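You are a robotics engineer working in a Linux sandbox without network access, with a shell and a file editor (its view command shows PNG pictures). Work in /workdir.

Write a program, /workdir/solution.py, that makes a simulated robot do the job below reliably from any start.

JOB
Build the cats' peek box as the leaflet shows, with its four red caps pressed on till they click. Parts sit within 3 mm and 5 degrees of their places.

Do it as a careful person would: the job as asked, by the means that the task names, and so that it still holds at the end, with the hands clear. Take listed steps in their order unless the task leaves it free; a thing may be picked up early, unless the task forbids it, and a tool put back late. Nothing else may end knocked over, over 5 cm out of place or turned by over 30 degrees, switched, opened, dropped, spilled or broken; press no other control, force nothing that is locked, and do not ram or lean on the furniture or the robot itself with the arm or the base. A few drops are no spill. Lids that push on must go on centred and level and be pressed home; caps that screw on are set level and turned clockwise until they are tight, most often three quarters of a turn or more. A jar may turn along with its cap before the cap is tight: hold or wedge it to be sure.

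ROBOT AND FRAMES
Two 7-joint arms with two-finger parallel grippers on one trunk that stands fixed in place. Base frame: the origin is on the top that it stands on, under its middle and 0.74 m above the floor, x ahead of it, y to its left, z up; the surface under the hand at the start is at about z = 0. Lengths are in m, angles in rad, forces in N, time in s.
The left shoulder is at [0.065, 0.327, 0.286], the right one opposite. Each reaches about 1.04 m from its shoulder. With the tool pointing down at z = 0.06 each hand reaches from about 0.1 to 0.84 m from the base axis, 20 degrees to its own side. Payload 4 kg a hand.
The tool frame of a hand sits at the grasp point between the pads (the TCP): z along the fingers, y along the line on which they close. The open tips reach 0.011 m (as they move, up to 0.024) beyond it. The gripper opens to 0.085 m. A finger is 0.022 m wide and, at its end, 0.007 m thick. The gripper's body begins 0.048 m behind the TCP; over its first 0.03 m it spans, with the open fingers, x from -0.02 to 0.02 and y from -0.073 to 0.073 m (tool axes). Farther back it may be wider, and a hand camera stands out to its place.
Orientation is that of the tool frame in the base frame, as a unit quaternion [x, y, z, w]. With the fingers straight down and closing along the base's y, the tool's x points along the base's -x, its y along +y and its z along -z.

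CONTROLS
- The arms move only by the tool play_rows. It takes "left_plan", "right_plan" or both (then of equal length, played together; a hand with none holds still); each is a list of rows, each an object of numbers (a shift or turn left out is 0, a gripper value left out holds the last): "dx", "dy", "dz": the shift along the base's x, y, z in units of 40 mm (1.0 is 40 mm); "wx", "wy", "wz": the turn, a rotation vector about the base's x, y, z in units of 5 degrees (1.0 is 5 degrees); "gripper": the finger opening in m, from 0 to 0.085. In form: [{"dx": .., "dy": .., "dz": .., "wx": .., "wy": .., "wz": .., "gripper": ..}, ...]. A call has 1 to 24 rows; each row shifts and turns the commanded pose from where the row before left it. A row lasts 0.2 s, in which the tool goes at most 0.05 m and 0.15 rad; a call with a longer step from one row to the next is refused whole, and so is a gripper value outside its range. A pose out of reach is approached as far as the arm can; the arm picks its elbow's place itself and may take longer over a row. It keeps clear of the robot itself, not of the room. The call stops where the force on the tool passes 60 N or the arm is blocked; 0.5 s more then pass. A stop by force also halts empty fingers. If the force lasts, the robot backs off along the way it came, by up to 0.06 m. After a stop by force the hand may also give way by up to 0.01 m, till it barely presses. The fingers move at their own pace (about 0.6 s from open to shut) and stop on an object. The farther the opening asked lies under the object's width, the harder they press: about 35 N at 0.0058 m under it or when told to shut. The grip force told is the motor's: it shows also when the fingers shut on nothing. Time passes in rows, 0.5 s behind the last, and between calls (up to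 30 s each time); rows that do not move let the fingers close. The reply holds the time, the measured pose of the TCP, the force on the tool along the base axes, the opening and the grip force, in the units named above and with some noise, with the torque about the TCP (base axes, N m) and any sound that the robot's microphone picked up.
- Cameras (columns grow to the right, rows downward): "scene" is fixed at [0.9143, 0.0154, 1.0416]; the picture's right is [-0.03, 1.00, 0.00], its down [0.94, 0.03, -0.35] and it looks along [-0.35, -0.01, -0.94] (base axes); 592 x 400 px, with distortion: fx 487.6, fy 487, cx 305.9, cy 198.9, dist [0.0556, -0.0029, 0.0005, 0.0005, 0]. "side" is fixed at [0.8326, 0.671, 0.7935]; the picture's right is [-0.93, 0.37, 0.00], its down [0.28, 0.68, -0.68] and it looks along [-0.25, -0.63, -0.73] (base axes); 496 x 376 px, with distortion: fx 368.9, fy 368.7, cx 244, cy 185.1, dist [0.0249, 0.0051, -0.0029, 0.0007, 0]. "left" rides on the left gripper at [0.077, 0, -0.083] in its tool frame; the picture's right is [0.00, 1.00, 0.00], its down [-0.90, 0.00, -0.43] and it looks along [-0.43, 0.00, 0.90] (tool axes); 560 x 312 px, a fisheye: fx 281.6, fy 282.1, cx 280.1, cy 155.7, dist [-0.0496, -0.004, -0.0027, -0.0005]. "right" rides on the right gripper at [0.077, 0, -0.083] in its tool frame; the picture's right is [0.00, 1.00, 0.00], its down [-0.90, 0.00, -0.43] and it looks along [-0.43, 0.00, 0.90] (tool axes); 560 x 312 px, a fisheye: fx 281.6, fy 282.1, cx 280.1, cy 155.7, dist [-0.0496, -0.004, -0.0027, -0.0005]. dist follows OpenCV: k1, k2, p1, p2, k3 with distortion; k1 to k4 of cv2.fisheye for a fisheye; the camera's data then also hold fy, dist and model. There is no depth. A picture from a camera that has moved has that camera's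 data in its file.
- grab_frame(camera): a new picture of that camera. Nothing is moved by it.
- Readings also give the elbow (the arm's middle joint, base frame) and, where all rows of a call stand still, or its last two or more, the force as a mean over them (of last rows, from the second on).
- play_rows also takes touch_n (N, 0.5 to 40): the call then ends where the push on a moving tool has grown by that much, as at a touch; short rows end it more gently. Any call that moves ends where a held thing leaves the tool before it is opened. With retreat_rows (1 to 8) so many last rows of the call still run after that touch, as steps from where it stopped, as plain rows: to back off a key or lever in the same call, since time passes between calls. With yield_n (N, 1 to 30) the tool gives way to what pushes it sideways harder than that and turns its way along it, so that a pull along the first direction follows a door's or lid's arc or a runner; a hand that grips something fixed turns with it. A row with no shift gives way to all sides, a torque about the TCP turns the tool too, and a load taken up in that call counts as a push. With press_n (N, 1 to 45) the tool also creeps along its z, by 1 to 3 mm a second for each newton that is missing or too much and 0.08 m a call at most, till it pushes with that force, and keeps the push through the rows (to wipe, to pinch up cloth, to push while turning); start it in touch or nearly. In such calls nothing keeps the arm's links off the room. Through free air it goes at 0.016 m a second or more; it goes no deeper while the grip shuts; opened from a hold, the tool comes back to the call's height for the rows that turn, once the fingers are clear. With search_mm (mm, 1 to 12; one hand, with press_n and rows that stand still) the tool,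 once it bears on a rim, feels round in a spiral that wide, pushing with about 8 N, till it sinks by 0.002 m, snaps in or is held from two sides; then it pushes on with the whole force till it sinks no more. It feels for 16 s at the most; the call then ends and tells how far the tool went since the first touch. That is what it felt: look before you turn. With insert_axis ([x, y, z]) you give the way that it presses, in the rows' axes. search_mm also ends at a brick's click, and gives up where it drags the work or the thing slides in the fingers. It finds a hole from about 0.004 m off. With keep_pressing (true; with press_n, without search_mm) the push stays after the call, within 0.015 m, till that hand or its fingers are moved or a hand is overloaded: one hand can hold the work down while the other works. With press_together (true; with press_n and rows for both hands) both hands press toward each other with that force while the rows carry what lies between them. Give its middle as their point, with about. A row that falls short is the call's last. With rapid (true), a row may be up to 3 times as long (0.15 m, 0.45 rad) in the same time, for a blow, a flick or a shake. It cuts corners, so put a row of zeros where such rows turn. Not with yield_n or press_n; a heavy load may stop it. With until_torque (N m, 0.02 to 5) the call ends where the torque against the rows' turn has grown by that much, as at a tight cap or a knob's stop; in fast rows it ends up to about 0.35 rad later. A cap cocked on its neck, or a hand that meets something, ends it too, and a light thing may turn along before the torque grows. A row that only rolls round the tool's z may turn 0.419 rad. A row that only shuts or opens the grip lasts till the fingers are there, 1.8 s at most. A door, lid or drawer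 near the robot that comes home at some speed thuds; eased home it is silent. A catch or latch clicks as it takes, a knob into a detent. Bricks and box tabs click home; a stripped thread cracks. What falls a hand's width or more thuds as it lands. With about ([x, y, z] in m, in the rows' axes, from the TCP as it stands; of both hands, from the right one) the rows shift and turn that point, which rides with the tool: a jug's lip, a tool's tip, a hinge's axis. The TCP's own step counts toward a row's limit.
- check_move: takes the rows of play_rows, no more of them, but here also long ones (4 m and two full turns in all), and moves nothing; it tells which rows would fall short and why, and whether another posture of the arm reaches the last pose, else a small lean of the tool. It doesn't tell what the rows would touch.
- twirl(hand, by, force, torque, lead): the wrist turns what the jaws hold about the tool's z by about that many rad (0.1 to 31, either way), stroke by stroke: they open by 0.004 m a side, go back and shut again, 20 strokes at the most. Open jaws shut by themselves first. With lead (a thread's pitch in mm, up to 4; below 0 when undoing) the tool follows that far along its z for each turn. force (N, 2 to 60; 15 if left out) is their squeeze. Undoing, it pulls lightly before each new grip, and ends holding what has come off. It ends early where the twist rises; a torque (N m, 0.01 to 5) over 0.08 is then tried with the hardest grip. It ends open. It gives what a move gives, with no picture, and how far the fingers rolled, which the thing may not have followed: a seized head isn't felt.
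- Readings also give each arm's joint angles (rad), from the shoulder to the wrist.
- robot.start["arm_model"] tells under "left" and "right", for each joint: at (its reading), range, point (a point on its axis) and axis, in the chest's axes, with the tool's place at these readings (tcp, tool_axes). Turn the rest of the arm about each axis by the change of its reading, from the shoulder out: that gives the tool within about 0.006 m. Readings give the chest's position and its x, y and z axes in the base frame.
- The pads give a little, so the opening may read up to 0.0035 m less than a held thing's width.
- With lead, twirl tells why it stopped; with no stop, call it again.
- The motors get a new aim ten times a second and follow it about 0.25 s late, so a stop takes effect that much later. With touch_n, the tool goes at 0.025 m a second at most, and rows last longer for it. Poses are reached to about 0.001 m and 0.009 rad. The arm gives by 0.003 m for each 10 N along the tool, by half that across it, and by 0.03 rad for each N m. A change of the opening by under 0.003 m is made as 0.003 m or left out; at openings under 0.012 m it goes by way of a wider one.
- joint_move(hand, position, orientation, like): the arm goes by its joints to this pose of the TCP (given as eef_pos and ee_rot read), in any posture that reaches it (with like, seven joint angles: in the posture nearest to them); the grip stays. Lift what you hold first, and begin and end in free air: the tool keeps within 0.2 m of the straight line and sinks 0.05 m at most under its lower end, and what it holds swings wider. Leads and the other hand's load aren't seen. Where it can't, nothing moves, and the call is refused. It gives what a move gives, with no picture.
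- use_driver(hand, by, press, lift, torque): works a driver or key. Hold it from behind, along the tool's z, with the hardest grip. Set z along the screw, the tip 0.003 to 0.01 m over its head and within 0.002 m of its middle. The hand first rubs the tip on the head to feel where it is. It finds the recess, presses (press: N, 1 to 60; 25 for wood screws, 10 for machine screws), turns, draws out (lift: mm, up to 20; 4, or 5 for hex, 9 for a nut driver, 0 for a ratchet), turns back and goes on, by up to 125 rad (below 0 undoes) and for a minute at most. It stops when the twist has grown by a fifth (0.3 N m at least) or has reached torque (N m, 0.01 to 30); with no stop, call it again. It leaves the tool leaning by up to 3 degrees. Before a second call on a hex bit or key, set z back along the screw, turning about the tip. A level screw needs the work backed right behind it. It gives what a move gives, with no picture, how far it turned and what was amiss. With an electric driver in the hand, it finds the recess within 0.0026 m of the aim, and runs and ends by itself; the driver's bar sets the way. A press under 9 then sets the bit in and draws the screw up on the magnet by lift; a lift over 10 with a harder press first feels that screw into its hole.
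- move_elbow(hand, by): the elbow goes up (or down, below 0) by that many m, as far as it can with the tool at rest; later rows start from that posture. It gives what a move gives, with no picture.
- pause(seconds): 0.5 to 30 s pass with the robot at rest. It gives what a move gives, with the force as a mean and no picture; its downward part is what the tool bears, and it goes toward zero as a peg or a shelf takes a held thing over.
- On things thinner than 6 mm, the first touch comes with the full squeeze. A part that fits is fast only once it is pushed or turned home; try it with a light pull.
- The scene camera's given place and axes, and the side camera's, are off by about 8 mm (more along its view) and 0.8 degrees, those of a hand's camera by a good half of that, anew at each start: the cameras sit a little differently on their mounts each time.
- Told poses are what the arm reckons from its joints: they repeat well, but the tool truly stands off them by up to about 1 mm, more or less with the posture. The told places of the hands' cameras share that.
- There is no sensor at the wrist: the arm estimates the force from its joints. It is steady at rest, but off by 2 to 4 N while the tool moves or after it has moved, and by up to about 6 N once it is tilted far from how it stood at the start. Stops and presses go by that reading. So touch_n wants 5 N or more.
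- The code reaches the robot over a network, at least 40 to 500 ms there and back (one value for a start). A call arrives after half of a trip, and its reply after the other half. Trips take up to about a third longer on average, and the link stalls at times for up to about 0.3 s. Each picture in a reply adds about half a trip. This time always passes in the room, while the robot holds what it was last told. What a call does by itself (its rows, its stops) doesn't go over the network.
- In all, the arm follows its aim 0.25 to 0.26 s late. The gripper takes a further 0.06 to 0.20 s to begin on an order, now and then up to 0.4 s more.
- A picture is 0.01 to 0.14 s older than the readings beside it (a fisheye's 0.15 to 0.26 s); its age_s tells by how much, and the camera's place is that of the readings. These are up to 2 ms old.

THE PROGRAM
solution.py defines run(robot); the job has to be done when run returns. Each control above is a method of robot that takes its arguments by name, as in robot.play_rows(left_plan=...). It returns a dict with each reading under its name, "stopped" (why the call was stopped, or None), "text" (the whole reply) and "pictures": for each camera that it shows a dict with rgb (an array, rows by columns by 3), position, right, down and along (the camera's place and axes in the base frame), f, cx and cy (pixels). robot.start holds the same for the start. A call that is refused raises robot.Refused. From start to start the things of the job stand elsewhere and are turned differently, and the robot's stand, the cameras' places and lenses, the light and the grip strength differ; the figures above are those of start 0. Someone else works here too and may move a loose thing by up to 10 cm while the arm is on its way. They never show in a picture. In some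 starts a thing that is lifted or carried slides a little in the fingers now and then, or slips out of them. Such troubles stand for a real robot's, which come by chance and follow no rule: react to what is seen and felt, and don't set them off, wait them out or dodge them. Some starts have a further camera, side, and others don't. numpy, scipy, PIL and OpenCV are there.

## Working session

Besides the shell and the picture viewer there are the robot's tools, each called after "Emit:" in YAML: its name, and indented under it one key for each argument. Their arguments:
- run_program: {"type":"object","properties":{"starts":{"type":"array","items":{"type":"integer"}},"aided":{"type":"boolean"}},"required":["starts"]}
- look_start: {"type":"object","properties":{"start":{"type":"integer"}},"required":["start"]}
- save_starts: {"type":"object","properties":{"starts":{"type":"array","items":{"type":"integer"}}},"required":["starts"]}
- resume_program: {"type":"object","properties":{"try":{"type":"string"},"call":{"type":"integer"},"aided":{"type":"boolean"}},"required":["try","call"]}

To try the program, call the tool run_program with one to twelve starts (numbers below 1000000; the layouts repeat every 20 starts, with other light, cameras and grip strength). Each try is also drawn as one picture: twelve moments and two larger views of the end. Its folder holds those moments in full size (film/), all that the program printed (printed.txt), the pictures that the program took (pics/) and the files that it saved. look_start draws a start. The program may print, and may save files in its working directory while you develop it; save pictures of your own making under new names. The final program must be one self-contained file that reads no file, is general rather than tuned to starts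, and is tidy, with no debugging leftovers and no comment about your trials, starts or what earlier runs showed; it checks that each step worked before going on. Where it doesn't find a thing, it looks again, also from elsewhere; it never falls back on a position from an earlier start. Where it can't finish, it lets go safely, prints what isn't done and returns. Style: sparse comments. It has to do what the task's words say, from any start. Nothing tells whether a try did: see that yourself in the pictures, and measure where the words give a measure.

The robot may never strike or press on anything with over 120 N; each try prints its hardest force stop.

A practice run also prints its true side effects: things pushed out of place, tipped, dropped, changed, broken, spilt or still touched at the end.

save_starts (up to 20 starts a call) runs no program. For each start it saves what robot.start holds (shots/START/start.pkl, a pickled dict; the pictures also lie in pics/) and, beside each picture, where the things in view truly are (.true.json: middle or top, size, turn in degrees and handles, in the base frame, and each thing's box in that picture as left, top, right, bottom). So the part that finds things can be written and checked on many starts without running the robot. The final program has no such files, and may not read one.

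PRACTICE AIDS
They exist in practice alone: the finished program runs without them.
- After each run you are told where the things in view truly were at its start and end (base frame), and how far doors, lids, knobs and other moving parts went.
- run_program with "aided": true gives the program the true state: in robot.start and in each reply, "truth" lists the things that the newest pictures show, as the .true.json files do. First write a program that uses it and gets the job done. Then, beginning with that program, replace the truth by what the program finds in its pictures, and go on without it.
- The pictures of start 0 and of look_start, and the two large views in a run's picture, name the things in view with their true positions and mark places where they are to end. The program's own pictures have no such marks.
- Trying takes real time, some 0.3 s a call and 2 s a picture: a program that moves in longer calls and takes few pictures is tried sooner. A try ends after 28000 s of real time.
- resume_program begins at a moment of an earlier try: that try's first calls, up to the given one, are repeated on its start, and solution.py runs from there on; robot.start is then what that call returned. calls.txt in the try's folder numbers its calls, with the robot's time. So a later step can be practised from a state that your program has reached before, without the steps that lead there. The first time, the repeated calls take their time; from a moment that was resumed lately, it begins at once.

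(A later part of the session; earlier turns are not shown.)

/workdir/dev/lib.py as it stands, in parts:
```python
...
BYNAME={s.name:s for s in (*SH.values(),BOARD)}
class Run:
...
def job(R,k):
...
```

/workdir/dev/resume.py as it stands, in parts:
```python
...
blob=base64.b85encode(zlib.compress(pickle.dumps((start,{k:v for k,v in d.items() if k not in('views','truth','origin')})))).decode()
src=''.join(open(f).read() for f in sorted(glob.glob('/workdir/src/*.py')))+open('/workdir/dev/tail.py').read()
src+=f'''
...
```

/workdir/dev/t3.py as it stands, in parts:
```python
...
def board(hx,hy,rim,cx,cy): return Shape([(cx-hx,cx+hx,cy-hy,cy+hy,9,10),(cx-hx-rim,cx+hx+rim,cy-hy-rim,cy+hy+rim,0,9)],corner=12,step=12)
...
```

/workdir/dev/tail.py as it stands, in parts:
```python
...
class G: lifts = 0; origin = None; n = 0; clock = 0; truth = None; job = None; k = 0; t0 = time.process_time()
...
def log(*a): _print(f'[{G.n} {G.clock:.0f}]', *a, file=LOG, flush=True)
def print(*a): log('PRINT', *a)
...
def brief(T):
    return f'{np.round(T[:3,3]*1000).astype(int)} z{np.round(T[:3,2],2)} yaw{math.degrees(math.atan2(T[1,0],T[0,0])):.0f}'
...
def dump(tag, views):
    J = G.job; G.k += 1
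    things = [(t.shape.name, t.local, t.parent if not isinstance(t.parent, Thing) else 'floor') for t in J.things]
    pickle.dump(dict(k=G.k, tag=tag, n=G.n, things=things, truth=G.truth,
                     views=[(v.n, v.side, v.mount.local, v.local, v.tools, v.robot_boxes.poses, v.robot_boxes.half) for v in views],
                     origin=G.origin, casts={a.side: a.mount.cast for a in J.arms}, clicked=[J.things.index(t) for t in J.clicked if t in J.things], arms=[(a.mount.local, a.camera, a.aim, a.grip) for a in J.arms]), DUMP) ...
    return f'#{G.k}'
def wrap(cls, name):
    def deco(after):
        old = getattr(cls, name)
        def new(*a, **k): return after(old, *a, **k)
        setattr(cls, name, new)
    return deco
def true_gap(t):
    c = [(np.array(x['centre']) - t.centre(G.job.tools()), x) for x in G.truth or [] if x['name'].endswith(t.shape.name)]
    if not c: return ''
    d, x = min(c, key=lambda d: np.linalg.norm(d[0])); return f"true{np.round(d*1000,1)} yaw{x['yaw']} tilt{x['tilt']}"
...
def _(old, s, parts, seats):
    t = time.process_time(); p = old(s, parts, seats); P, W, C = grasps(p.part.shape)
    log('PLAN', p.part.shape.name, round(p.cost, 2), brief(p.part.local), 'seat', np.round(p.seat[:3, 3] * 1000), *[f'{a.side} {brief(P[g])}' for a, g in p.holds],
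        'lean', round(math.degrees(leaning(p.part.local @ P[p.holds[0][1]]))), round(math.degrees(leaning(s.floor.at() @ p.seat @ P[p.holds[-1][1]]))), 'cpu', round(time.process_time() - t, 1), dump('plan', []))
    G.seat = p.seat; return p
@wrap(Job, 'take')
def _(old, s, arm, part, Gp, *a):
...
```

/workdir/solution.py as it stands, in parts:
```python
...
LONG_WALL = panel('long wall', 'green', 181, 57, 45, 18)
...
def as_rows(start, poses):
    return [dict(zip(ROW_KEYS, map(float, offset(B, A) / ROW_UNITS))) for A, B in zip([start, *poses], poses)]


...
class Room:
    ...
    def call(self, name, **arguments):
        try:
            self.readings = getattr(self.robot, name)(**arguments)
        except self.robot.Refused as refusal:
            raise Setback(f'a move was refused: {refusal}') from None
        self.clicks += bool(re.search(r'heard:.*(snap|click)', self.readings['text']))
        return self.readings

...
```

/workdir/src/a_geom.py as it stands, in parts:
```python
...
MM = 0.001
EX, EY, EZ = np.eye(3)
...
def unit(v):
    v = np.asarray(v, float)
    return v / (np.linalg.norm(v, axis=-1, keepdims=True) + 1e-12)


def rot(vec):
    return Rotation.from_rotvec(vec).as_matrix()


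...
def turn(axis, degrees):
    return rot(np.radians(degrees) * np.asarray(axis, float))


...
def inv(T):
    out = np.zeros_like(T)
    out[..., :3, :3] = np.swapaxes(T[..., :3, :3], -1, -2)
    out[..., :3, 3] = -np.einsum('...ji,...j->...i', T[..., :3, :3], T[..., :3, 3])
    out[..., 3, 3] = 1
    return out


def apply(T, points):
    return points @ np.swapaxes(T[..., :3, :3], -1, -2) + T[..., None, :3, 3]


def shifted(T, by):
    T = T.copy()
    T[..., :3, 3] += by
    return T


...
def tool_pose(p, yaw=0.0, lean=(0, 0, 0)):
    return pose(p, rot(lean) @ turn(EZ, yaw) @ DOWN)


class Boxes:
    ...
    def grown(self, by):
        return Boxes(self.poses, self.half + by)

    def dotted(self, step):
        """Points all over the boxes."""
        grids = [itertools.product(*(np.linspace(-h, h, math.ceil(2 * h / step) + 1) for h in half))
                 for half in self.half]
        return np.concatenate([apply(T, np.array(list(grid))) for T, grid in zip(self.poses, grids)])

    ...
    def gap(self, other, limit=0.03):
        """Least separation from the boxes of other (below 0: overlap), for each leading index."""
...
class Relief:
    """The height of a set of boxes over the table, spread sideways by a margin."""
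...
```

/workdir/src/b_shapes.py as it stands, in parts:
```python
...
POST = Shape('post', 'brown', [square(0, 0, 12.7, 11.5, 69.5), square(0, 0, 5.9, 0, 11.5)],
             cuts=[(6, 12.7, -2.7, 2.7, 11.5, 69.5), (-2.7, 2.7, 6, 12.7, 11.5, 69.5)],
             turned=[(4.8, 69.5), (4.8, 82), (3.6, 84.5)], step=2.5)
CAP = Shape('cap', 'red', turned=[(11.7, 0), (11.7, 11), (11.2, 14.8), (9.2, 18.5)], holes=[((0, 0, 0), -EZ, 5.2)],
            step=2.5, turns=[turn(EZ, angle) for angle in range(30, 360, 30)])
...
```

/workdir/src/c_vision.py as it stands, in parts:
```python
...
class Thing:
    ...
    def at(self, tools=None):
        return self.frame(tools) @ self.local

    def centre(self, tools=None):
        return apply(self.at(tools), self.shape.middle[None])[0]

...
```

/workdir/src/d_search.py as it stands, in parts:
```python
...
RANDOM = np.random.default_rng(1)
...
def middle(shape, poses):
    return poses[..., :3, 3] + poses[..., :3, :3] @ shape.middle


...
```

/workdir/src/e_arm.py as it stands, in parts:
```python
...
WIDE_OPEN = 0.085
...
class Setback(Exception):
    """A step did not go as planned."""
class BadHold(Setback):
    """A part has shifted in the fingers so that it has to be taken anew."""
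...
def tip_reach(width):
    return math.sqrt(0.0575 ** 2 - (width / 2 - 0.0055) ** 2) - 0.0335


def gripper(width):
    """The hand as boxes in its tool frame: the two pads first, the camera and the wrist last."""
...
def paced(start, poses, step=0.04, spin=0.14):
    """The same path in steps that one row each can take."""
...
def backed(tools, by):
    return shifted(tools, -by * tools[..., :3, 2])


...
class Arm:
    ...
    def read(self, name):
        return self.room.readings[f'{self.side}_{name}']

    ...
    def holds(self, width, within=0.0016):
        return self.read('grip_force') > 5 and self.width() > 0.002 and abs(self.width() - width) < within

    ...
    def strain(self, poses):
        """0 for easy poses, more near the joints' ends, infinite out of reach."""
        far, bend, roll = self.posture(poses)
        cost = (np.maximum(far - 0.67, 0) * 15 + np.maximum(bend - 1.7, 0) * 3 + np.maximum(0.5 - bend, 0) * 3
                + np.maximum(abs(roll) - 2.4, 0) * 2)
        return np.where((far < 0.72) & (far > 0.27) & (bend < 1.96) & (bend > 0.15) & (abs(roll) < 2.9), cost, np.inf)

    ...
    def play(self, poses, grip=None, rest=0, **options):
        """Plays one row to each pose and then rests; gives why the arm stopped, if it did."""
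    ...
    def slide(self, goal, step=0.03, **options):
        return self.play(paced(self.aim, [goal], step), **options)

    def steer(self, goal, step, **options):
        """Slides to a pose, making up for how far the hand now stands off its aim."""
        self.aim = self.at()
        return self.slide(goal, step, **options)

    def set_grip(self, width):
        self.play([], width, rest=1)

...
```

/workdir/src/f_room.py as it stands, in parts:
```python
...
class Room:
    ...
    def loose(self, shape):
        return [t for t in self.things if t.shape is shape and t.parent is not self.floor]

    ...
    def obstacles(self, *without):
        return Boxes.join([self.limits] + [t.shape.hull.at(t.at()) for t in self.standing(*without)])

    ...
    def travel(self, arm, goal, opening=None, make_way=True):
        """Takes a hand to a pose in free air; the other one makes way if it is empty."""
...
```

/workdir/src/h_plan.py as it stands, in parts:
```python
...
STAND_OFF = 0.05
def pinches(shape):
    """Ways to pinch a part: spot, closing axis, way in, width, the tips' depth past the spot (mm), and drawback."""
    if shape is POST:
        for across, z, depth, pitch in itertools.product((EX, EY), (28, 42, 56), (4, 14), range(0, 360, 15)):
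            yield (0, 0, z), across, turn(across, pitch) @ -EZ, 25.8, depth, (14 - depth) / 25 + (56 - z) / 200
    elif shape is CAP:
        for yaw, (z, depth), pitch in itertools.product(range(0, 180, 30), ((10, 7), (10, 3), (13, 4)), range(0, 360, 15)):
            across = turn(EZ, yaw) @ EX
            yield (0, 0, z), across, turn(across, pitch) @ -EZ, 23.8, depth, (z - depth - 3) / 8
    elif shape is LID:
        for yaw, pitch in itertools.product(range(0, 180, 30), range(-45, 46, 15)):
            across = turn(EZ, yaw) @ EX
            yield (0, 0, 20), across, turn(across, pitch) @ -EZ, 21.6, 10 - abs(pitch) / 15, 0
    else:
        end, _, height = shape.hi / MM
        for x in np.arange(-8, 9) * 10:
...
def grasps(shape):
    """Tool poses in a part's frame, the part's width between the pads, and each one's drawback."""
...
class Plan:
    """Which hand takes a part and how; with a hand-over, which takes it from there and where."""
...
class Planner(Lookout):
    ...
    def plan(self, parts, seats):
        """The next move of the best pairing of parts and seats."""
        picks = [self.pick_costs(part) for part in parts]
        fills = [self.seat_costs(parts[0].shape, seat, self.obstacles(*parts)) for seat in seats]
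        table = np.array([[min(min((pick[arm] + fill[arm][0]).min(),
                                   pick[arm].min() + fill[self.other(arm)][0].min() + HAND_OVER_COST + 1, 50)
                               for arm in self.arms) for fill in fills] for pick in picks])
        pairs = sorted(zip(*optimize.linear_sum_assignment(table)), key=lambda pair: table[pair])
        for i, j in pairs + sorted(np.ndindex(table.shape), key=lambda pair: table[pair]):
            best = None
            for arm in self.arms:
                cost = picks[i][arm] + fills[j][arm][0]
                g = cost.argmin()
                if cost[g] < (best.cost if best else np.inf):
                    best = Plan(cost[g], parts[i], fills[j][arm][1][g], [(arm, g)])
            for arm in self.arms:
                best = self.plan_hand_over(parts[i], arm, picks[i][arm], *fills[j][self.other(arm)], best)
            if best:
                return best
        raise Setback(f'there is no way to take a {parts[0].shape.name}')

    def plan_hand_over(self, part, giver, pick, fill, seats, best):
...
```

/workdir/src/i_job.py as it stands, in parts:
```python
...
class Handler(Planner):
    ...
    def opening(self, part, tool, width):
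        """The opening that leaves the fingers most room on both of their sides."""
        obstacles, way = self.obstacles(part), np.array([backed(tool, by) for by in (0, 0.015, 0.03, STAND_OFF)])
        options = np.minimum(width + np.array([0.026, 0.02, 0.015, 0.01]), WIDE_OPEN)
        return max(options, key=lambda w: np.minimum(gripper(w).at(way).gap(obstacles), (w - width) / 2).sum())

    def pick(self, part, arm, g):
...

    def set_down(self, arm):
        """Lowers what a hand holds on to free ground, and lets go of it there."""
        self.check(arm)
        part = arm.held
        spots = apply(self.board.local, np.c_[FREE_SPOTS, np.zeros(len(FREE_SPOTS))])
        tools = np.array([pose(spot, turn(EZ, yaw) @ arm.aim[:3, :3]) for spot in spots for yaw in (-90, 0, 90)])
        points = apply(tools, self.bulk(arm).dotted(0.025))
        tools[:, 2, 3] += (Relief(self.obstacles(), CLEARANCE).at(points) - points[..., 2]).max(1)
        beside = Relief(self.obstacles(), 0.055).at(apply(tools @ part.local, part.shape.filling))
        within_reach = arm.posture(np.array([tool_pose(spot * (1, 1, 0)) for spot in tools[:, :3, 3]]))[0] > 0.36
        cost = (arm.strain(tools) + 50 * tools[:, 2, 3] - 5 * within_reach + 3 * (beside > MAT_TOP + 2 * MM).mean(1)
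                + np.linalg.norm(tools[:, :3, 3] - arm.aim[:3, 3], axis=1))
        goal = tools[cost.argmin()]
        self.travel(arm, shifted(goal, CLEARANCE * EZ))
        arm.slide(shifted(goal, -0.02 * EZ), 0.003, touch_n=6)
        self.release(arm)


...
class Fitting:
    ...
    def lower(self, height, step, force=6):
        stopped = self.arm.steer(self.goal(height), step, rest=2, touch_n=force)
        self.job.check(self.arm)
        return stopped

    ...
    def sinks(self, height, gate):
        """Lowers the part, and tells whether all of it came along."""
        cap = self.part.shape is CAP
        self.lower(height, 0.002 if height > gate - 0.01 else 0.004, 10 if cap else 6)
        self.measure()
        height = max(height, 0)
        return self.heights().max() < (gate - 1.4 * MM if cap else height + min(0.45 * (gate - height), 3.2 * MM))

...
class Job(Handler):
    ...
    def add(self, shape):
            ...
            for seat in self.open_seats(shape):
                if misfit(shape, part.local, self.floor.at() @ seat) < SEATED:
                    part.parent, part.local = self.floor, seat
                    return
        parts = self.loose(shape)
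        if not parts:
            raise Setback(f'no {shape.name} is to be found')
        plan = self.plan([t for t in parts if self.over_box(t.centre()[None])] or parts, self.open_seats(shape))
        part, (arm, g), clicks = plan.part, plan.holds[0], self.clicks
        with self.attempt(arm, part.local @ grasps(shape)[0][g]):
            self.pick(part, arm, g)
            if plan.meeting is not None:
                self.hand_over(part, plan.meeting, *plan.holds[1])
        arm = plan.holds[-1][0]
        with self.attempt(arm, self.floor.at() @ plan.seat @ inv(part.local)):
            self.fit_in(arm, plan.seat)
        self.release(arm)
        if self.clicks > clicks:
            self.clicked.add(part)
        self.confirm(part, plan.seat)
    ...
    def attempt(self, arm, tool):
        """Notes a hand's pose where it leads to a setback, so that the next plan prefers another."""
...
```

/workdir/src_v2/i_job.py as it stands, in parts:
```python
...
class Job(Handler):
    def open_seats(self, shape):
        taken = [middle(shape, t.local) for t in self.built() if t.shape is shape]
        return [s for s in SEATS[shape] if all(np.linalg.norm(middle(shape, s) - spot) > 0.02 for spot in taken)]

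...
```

```bash
cd /workdir && cp -r src src_v3 && python3 - <<'EOF'
def sub(p,a,b):
    s=open(p).read(); assert s.count(a)==1,(p,a,s.count(a)); open(p,'w').write(s.replace(a,b))
J='src/i_job.py'; P='src/h_plan.py'
sub(J,'''        obstacles, way = self.obstacles(part), np.array([backed(tool, by) for by in (0, 0.015, 0.03, STAND_OFF)])
        options = np.minimum(width + np.array([0.026, 0.02, 0.015, 0.01]), WIDE_OPEN)
        return max(options, key=lambda w: np.minimum(gripper(w).at(way).gap(obstacles), (w - width) / 2).sum())
''','''        obstacles, way = self.obstacles(part), np.array([backed(tool, by) for by in (0, 0.015, 0.03)])

        def closeness(w):
            outside = [gripper(w).pick([i, i + 1]).at(way[by:]).gap(obstacles).min() for i, by in FINGER_LINKS]
            return np.exp(-np.array([(w - width) / 2, *outside]) / 0.002).sum()

        return min(np.minimum(width + np.array([26, 21, 17, 14, 11, 8]) * MM, WIDE_OPEN), key=closeness)
''')
s=open(J).read()
s=s.replace('''        obstacles, way = self.obstacles(part), np.array([backed(tool, by) for by in (0, 0.015, 0.03)])

        def closeness(w):
            outside = [gripper(w).pick([i, i + 1]).at(way[by:]).gap(obstacles).min() for i, by in FINGER_LINKS]
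            return np.exp(-np.array([(w - width) / 2, *outside]) / 0.002).sum()
''','''        obstacles, way = self.obstacles(part), np.array([backed(tool, by) for by in (0.002, 0.015, 0.03)])

        def closeness(w):
            outside = [gripper(w).pick([i, i + 1]).at(way).gap(obstacles).min() for i in range(0, 10, 2)]
            return np.exp(-np.array([(w - width) / 2, *outside]) / 0.002).sum()
''')
open(J,'w').write(s)
sub(J,'''        cap = self.part.shape is CAP
        self.lower(height, 0.002 if height > gate - 0.01 else 0.004, 10 if cap else 6)
''','''        cap = self.part.shape is CAP
        self.lower(height, 0.002 if height > gate - 0.01 else 0.004, 11 if self.part.shape in (CAP, POST) else 6)
''')
sub(P,'''(28, 42, 56), (4, 14), range(0, 360, 15)):
            yield (0, 0, z), across, turn(across, pitch) @ -EZ, 25.8, depth, (14 - depth) / 25 + (56 - z) / 200
''','''(28, 42, 56), (4, 14), range(0, 360, 15)):
            yield (0, 0, z), across, turn(across, pitch) @ -EZ, 25.8, depth, (14 - depth) / 25 + (56 - z) / 200
        for across, z, pitch in itertools.product((EX, EY), (20, 30, 42, 52, 62), (90, 270)):
            yield (0, 0, z), across, turn(across, pitch) @ -EZ, 25.8, -5, 2 + abs(z - 36) / 50
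''')
sub(P,'''        raise Setback(f'there is no way to take a {parts[0].shape.name}')
''','''        cost, part, arm = min(((pick[arm], part, arm) for part, pick in zip(parts, picks) for arm in self.arms),
                              key=lambda option: option[0].min())
        return Plan(cost.min(), part, None, [(arm, cost.argmin())] if cost.min() < np.inf else [])
''')
sub(P,'''        """The next move of the best pairing of parts and seats."""''','''        """The next move of the best pairing of parts and seats; failing that, just a hold on a part, or none."""''')
open(P,'a').write('''
    def shoves(self, part):
        """Ways to push a part along, those first that leave it most in the open."""
        others, shape = self.obstacles(part), part.shape
        ways = rot(np.radians(np.arange(0, 360, 10))[:, None] * EZ) @ EX
        pushes = ways[:, None] * np.arange(0.02, 0.085, 0.01)[:, None]
        ends = shifted(np.tile(part.local, (*pushes.shape[:2], 1, 1)), pushes + MM * EZ)
        blocked = np.minimum.accumulate(shape.hull.at(ends).gap(others), axis=1) < -2 * MM
        points = apply(ends, shape.hull.dotted(0.01))
        hemmed = (Relief(others, 0.024).at(points) > points[..., 2].min() + 2 * MM).mean(-1)
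        astray = np.maximum(abs(apply(inv(self.board.local), middle(shape, ends))[..., :2]) - (0.15, 0.4), 0).sum(-1)
        cost = hemmed + blocked + 20 * astray + RANDOM.uniform(0, 0.15, blocked.shape)
        best = cost.argmin(1)
        return [pushes[i, best[i]] for i in np.argsort(cost.min(1))]

    def plan_shove(self, part):
        """A hand, the pose for its shut fingers just behind a part, and the push from there."""
        ground, body = Relief(self.obstacles(part)), part.shape.hull.at(part.local)
        dots = np.r_[gripper(0).pick(slice(4)).grown(MM).dotted(0.003), gripper(0).grown(4 * MM).dotted(0.015)]
        dots = dots[(dots[:, 2] > tip_reach(0) - 0.01) ^ (dots[:, 2] < -0.01)]
        for push in self.shoves(part):
            way, aside = unit(push), RANDOM.uniform(-1, 1, 300) ** 3 * part.shape.radius
            yaws = math.degrees(math.atan2(way[1], way[0])) + 90 * RANDOM.integers(4, size=len(aside))
            tools = np.array([tool_pose(part.centre() + np.cross(EZ, way) * by, yaw) for by, yaw in zip(aside, yaws)])
            tools[:, :3, 3] -= way * RANDOM.uniform(0.015, part.shape.radius + 0.025, (len(tools), 1))
            points = apply(tools, dots)
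            tools[:, 2, 3] += np.max([(ground.at(points + push * f) - points[..., 2]).max(1)
                                      for f in np.linspace(0, 1, 9)], 0) + 0.5 * MM
            gaps = [gripper(0).at(shifted(tools, by)).gap(body) for by in (0 * way, 0.02 * EZ, 0.01 * way)]
            fits = (np.minimum(gaps[0], gaps[1]) > 2 * MM) & (gaps[2] < -2.5 * MM)
            options = [(np.where(fits, arm.strain(tools) + arm.strain(shifted(tools, push + STAND_OFF * EZ))
                                 + 30 * abs(aside) + 30 * tools[:, 2, 3], np.inf), arm) for arm in self.arms]
            cost, arm = min(options, key=lambda option: option[0].min())
            if cost.min() < np.inf:
                return arm, tools[cost.argmin()], push
        raise Setback(f'there is no way to get at the {part.shape.name}')
''')
sub(J,'''    def set_down(self, arm):''','''    def shove(self, part):
        """Pushes a part that the fingers can't get round to where they can."""
        arm, start, push = self.plan_shove(part)
        self.travel(arm, shifted(start, STAND_OFF * EZ), 0)
        arm.slide(shifted(start, 0.02 * EZ), touch_n=8)
        if arm.steer(start, 0.004, rest=1, touch_n=6):
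            arm.slide(shifted(arm.aim, MM * EZ))
        arm.slide(shifted(arm.aim, push), 0.005, rest=1, touch_n=9)
        moved = max((arm.at() - start)[:3, 3] @ unit(push) - 0.004, 0)
        part.local = shifted(part.local, moved * unit(push))
        back = shifted(arm.aim, -0.003 * unit(push))
        arm.play(paced(arm.aim, [back, shifted(back, STAND_OFF * EZ)], 0.015), rest=1)
        arm.set_grip(0.045)

    def set_down(self, arm):''')
sub(J,'''        part, (arm, g), clicks = plan.part, plan.holds[0], self.clicks
        with self.attempt(arm, part.local @ grasps(shape)[0][g]):
            self.pick(part, arm, g)
''','''        if not plan.holds:
            self.shove(plan.part)
            raise Setback(f'the {shape.name} had to be pushed clear')
        part, (arm, g), clicks = plan.part, plan.holds[0], self.clicks
        with self.attempt(arm, part.local @ grasps(shape)[0][g]):
            self.pick(part, arm, g)
            if plan.seat is None:
                raise BadHold(f'the {shape.name} has to be laid down and taken anew')
''')
sub('dev/tail.py',"""    t = time.process_time(); p = old(s, parts, seats); P, W, C = grasps(p.part.shape)
""","""    t = time.process_time(); p = old(s, parts, seats); P, W, C = grasps(p.part.shape)
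    if p.seat is None: log('PLAN', p.part.shape.name, 'NO SEAT', p.cost, brief(p.part.local), true_gap(p.part), dump('plan', [])); return p
""")
sub('dev/tail.py',"@wrap(Job, 'take')","""@wrap(Job, 'plan_shove')
def _(old, s, part):
    t = time.process_time(); r = old(s, part); log('SHOVE', r[0].side, brief(r[1]), r[2] * 1000, 'cpu', round(time.process_time() - t, 1)); return r
@wrap(Job, 'take')""")
EOF
cat > dev/p1.py <<'EOF'
exec(open('/workdir/dev/lib.py').read())
R=Run(sys.argv[1]); J,_=job(R,int(sys.argv[2])); shape=BYNAME[sys.argv[3]]
parts=J.loose(shape); t=time.time(); p=J.plan(parts,J.open_seats(shape)); print('plan',p.cost,p.part.centre(),p.seat is not None,[(a.side,grasps(shape)[0][g][:3,3]*1000) for a,g in p.holds],round(time.time()-t,1))
if p.holds:
    a,g=p.holds[0]; print('opening',J.opening(p.part,p.part.local@grasps(shape)[0][g],grasps(shape)[1][g]))
for i in range(3):
    t=time.time(); a,T,push=J.plan_shove(p.part); print(a.side,T[:3,3]*1000,push*1000,round(time.time()-t,1))
EOF
python3 dev/p1.py 020_start267 99 post; python3 dev/p1.py 016_start246 48 post
```

```text
plan 5.8204264305738445 [ 0.57 -0.3   0.02] True [('right', array([28.52,  0.  , 20.  ])), ('left', array([ 0.  ,  2.46, 65.2 ]))] 1.0
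opening 0.0518
right [ 572.32 -251.49   56.95] [ 10.   -17.32   0.  ] 0.5
right [ 566.31 -250.38   56.95] [ 10.42 -59.09   0.  ] 0.4
right [ 566.44 -250.61   56.95] [ 10.42 -59.09   0.  ] 0.5
plan 4.327058979863043 [ 0.64 -0.37  0.01] True [('right', array([  0.  , -19.52,  28.  ])), ('left', array([ 0.  ,  0.  , 65.52]))] 1.2
opening 0.0338
right [ 662.61 -426.7    28.24] [-10.26  28.19   0.  ] 2.2
right [ 662.42 -426.37   28.24] [-10.26  28.19   0.  ] 1.3
right [ 664.88 -425.43   28.24] [-10.26  28.19   0.  ] 0.4
```

```bash
cd /workdir && grep -c "def shove" src/i_job.py && cat > dev/inject.py <<'EOF'

# ======== dev fault injection: the program itself opens the fingers in mid-carry, to practise the recovery ========
_rng = np.random.default_rng(int(time.time() * 1000) % 2 ** 31); G.drops = 0
@wrap(Arm, 'play')
def _(old, s, poses, grip=None, rest=0, **options):
    if s.held and len(poses) > 5 and not options and G.drops < 4 and _rng.random() < INJECT.get(s.held.shape.name, 0.2):
        i = int(_rng.integers(1, len(poses) - 1)); G.drops += 1
        if i > 20: old(s, poses[:i - 5]); poses, i = poses[i - 5:], 5
        rows = as_rows(s.aim, poses[:i + 2]); rows[i]['gripper'] = min(s.grip + 0.012, 0.085)
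        s.room.call('play_rows', **{f'{s.side}_plan': rows}); s.aim = s.at()
        log('INJECT', s.held.shape.name, np.round(s.held.centre(s.room.tools()) * 1000))
        old(s, [], 0, 1)
        return 'injected drop'
    return old(s, poses, grip, rest, **options)
INJECT = {'long divider': .3, 'short divider': .3, 'post': .1, 'long wall': .25, 'short wall': .25, 'lid': .25, 'cap': .15}
EOF
cat > mk.sh <<'EOF'
#!/bin/bash
cd /workdir
case "$1" in
  final) cat src/*.py > solution.py;;
  inject) cat src/*.py dev/tail.py dev/inject.py > solution.py;;
  *) cat src/*.py dev/tail.py > solution.py;;
esac
python3 -m py_compile solution.py && rm -rf __pycache__
EOF
cat > dev/x3.py <<'EOF'
_plan = Job.plan
def _first(s, parts, seats):
    Job.plan = _plan
    return Plan(np.inf, parts[0], None, [])
Job.plan = _first
_add = Job.add
def _once(s, shape):
    if shape is LONG_WALL: raise KeyError('enough')
    return _add(s, shape)
Job.add = _once
EOF
python3 dev/resume.py 020_start267 98 dev/x3.py
```

```text
1
resume 020_start267 call 481
```

```bash
cd /workdir && ls && wc -l src/*.py
```

```text
all.txt
dev
log.txt
m0.png
m1.png
mk.sh
pics
runs
shots
solution.py
src
src_v1
src_v2
src_v3
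start0
t.py
v.png
v2.png
   199 src/a_geom.py
   162 src/b_shapes.py
   246 src/c_vision.py
   207 src/d_search.py
   179 src/e_arm.py
   204 src/f_room.py
   219 src/g_find.py
   206 src/h_plan.py
   380 src/i_job.py
  2002 total
```

Emit:
resume_program:
  try: "020_start267"
  call: 481
  aided: true

```text
start 267: the program ran to its end; ended at 1064 s after 87 calls; force stops 0; side effects: none; picture: runs/021_start267/film.png
truly, at the start (base frame, m): corner post middle [0.635, -0.405, 0.053], turned 180.0 degrees; corner post middle [0.655, -0.465, 0.042], turned -95.0 degrees; corner post middle [0.635, -0.273, 0.053], turned 0.0 degrees; corner post middle [0.635, -0.207, 0.053], turned 180.0 degrees; long wall middle [0.455, 0.255, 0.038], turned 90.0 degrees; short wall middle [0.555, 0.255, 0.039], turned 90.0 degrees; long wall middle [0.405, 0.255, 0.038], turned 90.0 degrees; short wall middle [0.505, 0.255, 0.039], turned 90.0 degrees; long divider middle [0.655, 0.255, 0.04], turned 90.0 degrees; short divider middle [0.605, 0.255, 0.041], turned 90.0 degrees; peek box lid middle [0.465, -0.305, 0.033], turned 90.0 degrees; post cap middle [0.648, -0.11, 0.02], turned 90.0 degrees; post cap middle [0.681, -0.023, 0.02], turned -179.0 degrees; post cap middle [0.587, -0.23, 0.02], turned 115.0 degrees; post cap middle [0.648, 0.07, 0.02], turned 90.0 degrees; peek box floor middle [0.5, -0.02, 0.018], turned 90.0 degrees
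truly, at the end (base frame, m): corner post middle [0.433, -0.117, 0.057], turned 0.0 degrees; corner post middle [0.567, -0.117, 0.057], turned 90.0 degrees; corner post middle [0.434, 0.077, 0.057], turned -90.0 degrees; corner post middle [0.568, 0.077, 0.057], turned 180.0 degrees; long wall middle [0.455, 0.255, 0.038], turned 90.0 degrees; short wall middle [0.555, 0.255, 0.039], turned 90.0 degrees; long wall middle [0.405, 0.255, 0.038], turned 90.0 degrees; short wall middle [0.505, 0.255, 0.039], turned 90.0 degrees; long divider middle [0.5, -0.02, 0.052], turned 90.0 degrees; short divider middle [0.5, -0.02, 0.053], turned 180.0 degrees; peek box lid middle [0.464, -0.305, 0.033], turned 90.0 degrees; post cap middle [0.646, -0.104, 0.02], turned 79.0 degrees; post cap middle [0.681, -0.023, 0.02], turned -179.0 degrees; post cap middle [0.589, -0.225, 0.02], turned 115.0 degrees; post cap middle [0.648, 0.07, 0.02], turned 90.0 degrees; joinery board middle [0.53, -0.02, 0.013], turned 90.0 degrees
CRASH
```

```bash
cd /workdir && ls runs/021_start267 && cat runs/021_start267/printed.txt | tail -30; cut -c1-200 runs/021_start267/log.txt | tail -120; cat dev/x3.py
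```

```text
calls.txt
dump.pkl
film
film.png
log.txt
pics
printed.txt
rec.pkl
solution.py
CRASH
[0 0] == add post #1
[6 922] inspect post True +2 0.74 23 [ 566 -257   23] z[ 0.21 -0.98  0.  ] yaw136 true[-0.6 -0.6  0.1] yaw-168.0 tilt90 #2
[6 922] SHOVE right [ 539 -268   52] z[ 0.  0. -1.] yaw-40 [ 15.32 -12.86   0.  ] cpu 1.2
[13 936] PRINT Setback: the post had to be pushed clear
[13 936] == review  #3
[26 956] register 0.77 [-0.  -0.1 -0.1 -0. ]
[26 956] sits post True [ 0.  -0.2 -0.1 -0.   0.  -0. ] misfit 0.3 [  0.75 374.74] lead 23 true[-0.3 -0.4  0.4] yaw-89.0 tilt0 #4
[26 956] sits post True [-0.2 -0.1 -0.3 -0.1  0.2  1.1] misfit 0.6 [  0.69 292.3 ] lead 17 true[ 0.3 -0.4  0.5] yaw0.0 tilt0 #5
[26 956] sits post True [-0.   0.3  0.1  0.1  0.1  0.3] misfit 0.4 [  0.74 464.76] lead 32 true[-0.3  0.   0.2] yaw180.0 tilt0 #6
[26 956] sits short divider True [-0.  -0.1  0.1 -0.1 -0.1 -0.2] misfit 0.4 [  0.72 506.03] lead 5 true[ 0.  -0.2  0.6] yaw180.0 tilt0 #7
[26 956] sits long divider True [ 0.1  0.4 -0.1  0.1 -0.1  0.1] misfit 0.5 [  0.79 598.31] lead 8 true[ 0.  -0.2 -0.4] yaw90.0 tilt0 #8
[26 956] == add post #9
[36 977] cand post [((0.74), [583, -301, 23]), ((0.74), [583, -301, 23]), ((0.55), [584, -307, 23])] #10
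[36 977] inspect post True +3 0.74 31 [ 577 -260   23] z[ 0.14 -0.99  0.  ] yaw159 true[0.1 0.4 0. ] yaw-172.0 tilt90 #11
[36 977] PLAN post 4.49 [ 577 -260   23] z[ 0.14 -0.99  0.  ] yaw159 seat [97. 67.  5.] right [20  0 28] z[-1.  0. -0.] yaw180 left [ 0  2 65] z[ 0.   -0.26 -0.97] yaw90 lean 0 15 cpu 0.6 #12
[42 993] take right err [ 0.61 -0.05  0.32 -0.08 -0.3  -0.04] true[ 0.7  0.2 -0.1] yaw-172.0 tilt90
[43 994]    width 0.026 38.4 [0.9, -0.6, 1.4]
[44 995] == hand_over  #13
[55 1018] gauge [0.74 0.74 0.63] inhand [-0.6  0.3  0.1  0.   0.1  0.2] floor [0. 0. 0. 0.] obs [ 0.3 -0.1  1.4] err  #14
[58 1022] gauge [0.74 0.75 0.61] inhand [-0.7  0.4  0.1 -0.   0.   0.1] floor [0. 0. 0. 0.] obs [ 0.2 -0.2  1.5] err  #15
[59 1025] take left err [ 0.7   1.16  0.37 -0.26  0.12  0.1 ] true[-0.5  1.   0.7] yaw-74.0 tilt45
[60 1026]    width 0.026 39.0 [-0.5, -3.7, -2.8]
[72 1049] gauge [0.74 0.54 0.8 ] inhand [-1.4  0.  -1.4 -0.  -0.8 -0.5] floor [0.2 0.3 0.4 0. ] obs [-0.7  1.2 -0.7] err [ 2.   0.3 30.4  0.  -1.1  0.3] #16
[73 1052]       lower 20.5 [0. 0.] [ 0.2  0.4 19.8  0.2 -0.1  0.3] [0.1, 1.0, 2.9]
[75 1052] gauge [0.76 0.59 0.79] inhand [-1.1  0.  -1.5 -0.  -0.5 -0.5] floor [ 0.1  0.1  0.1 -0. ] obs [-0.3  1.2 -0.7] err [-0.2  0.3 19.7  0.1  0.2  0.4] #17
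[76 1054]       lower 17.5 [0. 0.] [-0.4 -0.1 18.3  0.1  0.2 -0.2] [-0.4, 0.5, 0.2]
[77 1055]       lower 14.0 [0. 0.] [ 0.7  0.2 13.7  0.1  0.2 -0.2] [-1.0, -0.4, 1.3]
[78 1057]       lower 4.5 [0. 0.] [ 0.1  0.4  4.4 -0.  -0.4 -0.2] [1.5, -1.6, 3.1]
[80 1057] gauge [0.73 0.62 0.78] inhand [-1.1  0.  -1.4 -0.  -0.4 -0.6] floor [ 0.   0.  -0.3 -0. ] obs [ 0.1  1.3 -0.2] err [ 0.2  0.3  4.3  0.1 -0.2 -0.1] #18
[80 1057] THREAD post 12 tries 1
[81 1060]       lower -1.8 [0. 0.] [-0.3 -0.2  0.1  0.2 -0.  -0.1] [-0.6, -0.2, 5.2]
[83 1060] gauge [0.76 0.66 0.79] inhand [-0.8  0.  -1.5 -0.  -0.2 -0.7] floor [-0.  -0.2  0.1 -0.1] obs [ 0.2  1.3 -0.3] err [-0.4  0.   0.   0.2  0.2  0.1] #19
[87 1063] register 0.8 [-0.5 -0.6 -0.2  0.1]
[87 1063] sits post True [-0.3  0.1  0.1  0.2 -0.1  1. ] misfit 0.8 [  0.74 226.14] lead 13 true[-0.4  0.2 -0.2] yaw90.0 tilt0 #20
[87 1063] Traceback (most recent call last):
  File "solution.py", line 2131, in run
    try: _run(Proxy(robot))
         ~~~~^^^^^^^^^^^^^^
  File "solution.py", line 1994, in run
    job.build()
    ~~~~~~~~~^^
  File "solution.py", line 1887, in build
    self.add(self.undone()[0])
    ~~~~~~~~^^^^^^^^^^^^^^^^^^
  File "solution.py", line 2160, in _once
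    if shape is LONG_WALL: raise KeyError('enough')
                           ^^^^^^^^^^^^^^^^^^^^^^^^
KeyError: 'enough'

[87 1063] END cpu 19 MB 231
_plan = Job.plan
def _first(s, parts, seats):
    Job.plan = _plan
    return Plan(np.inf, parts[0], None, [])
Job.plan = _first
_add = Job.add
def _once(s, shape):
    if shape is LONG_WALL: raise KeyError('enough')
    return _add(s, shape)
Job.add = _once
```

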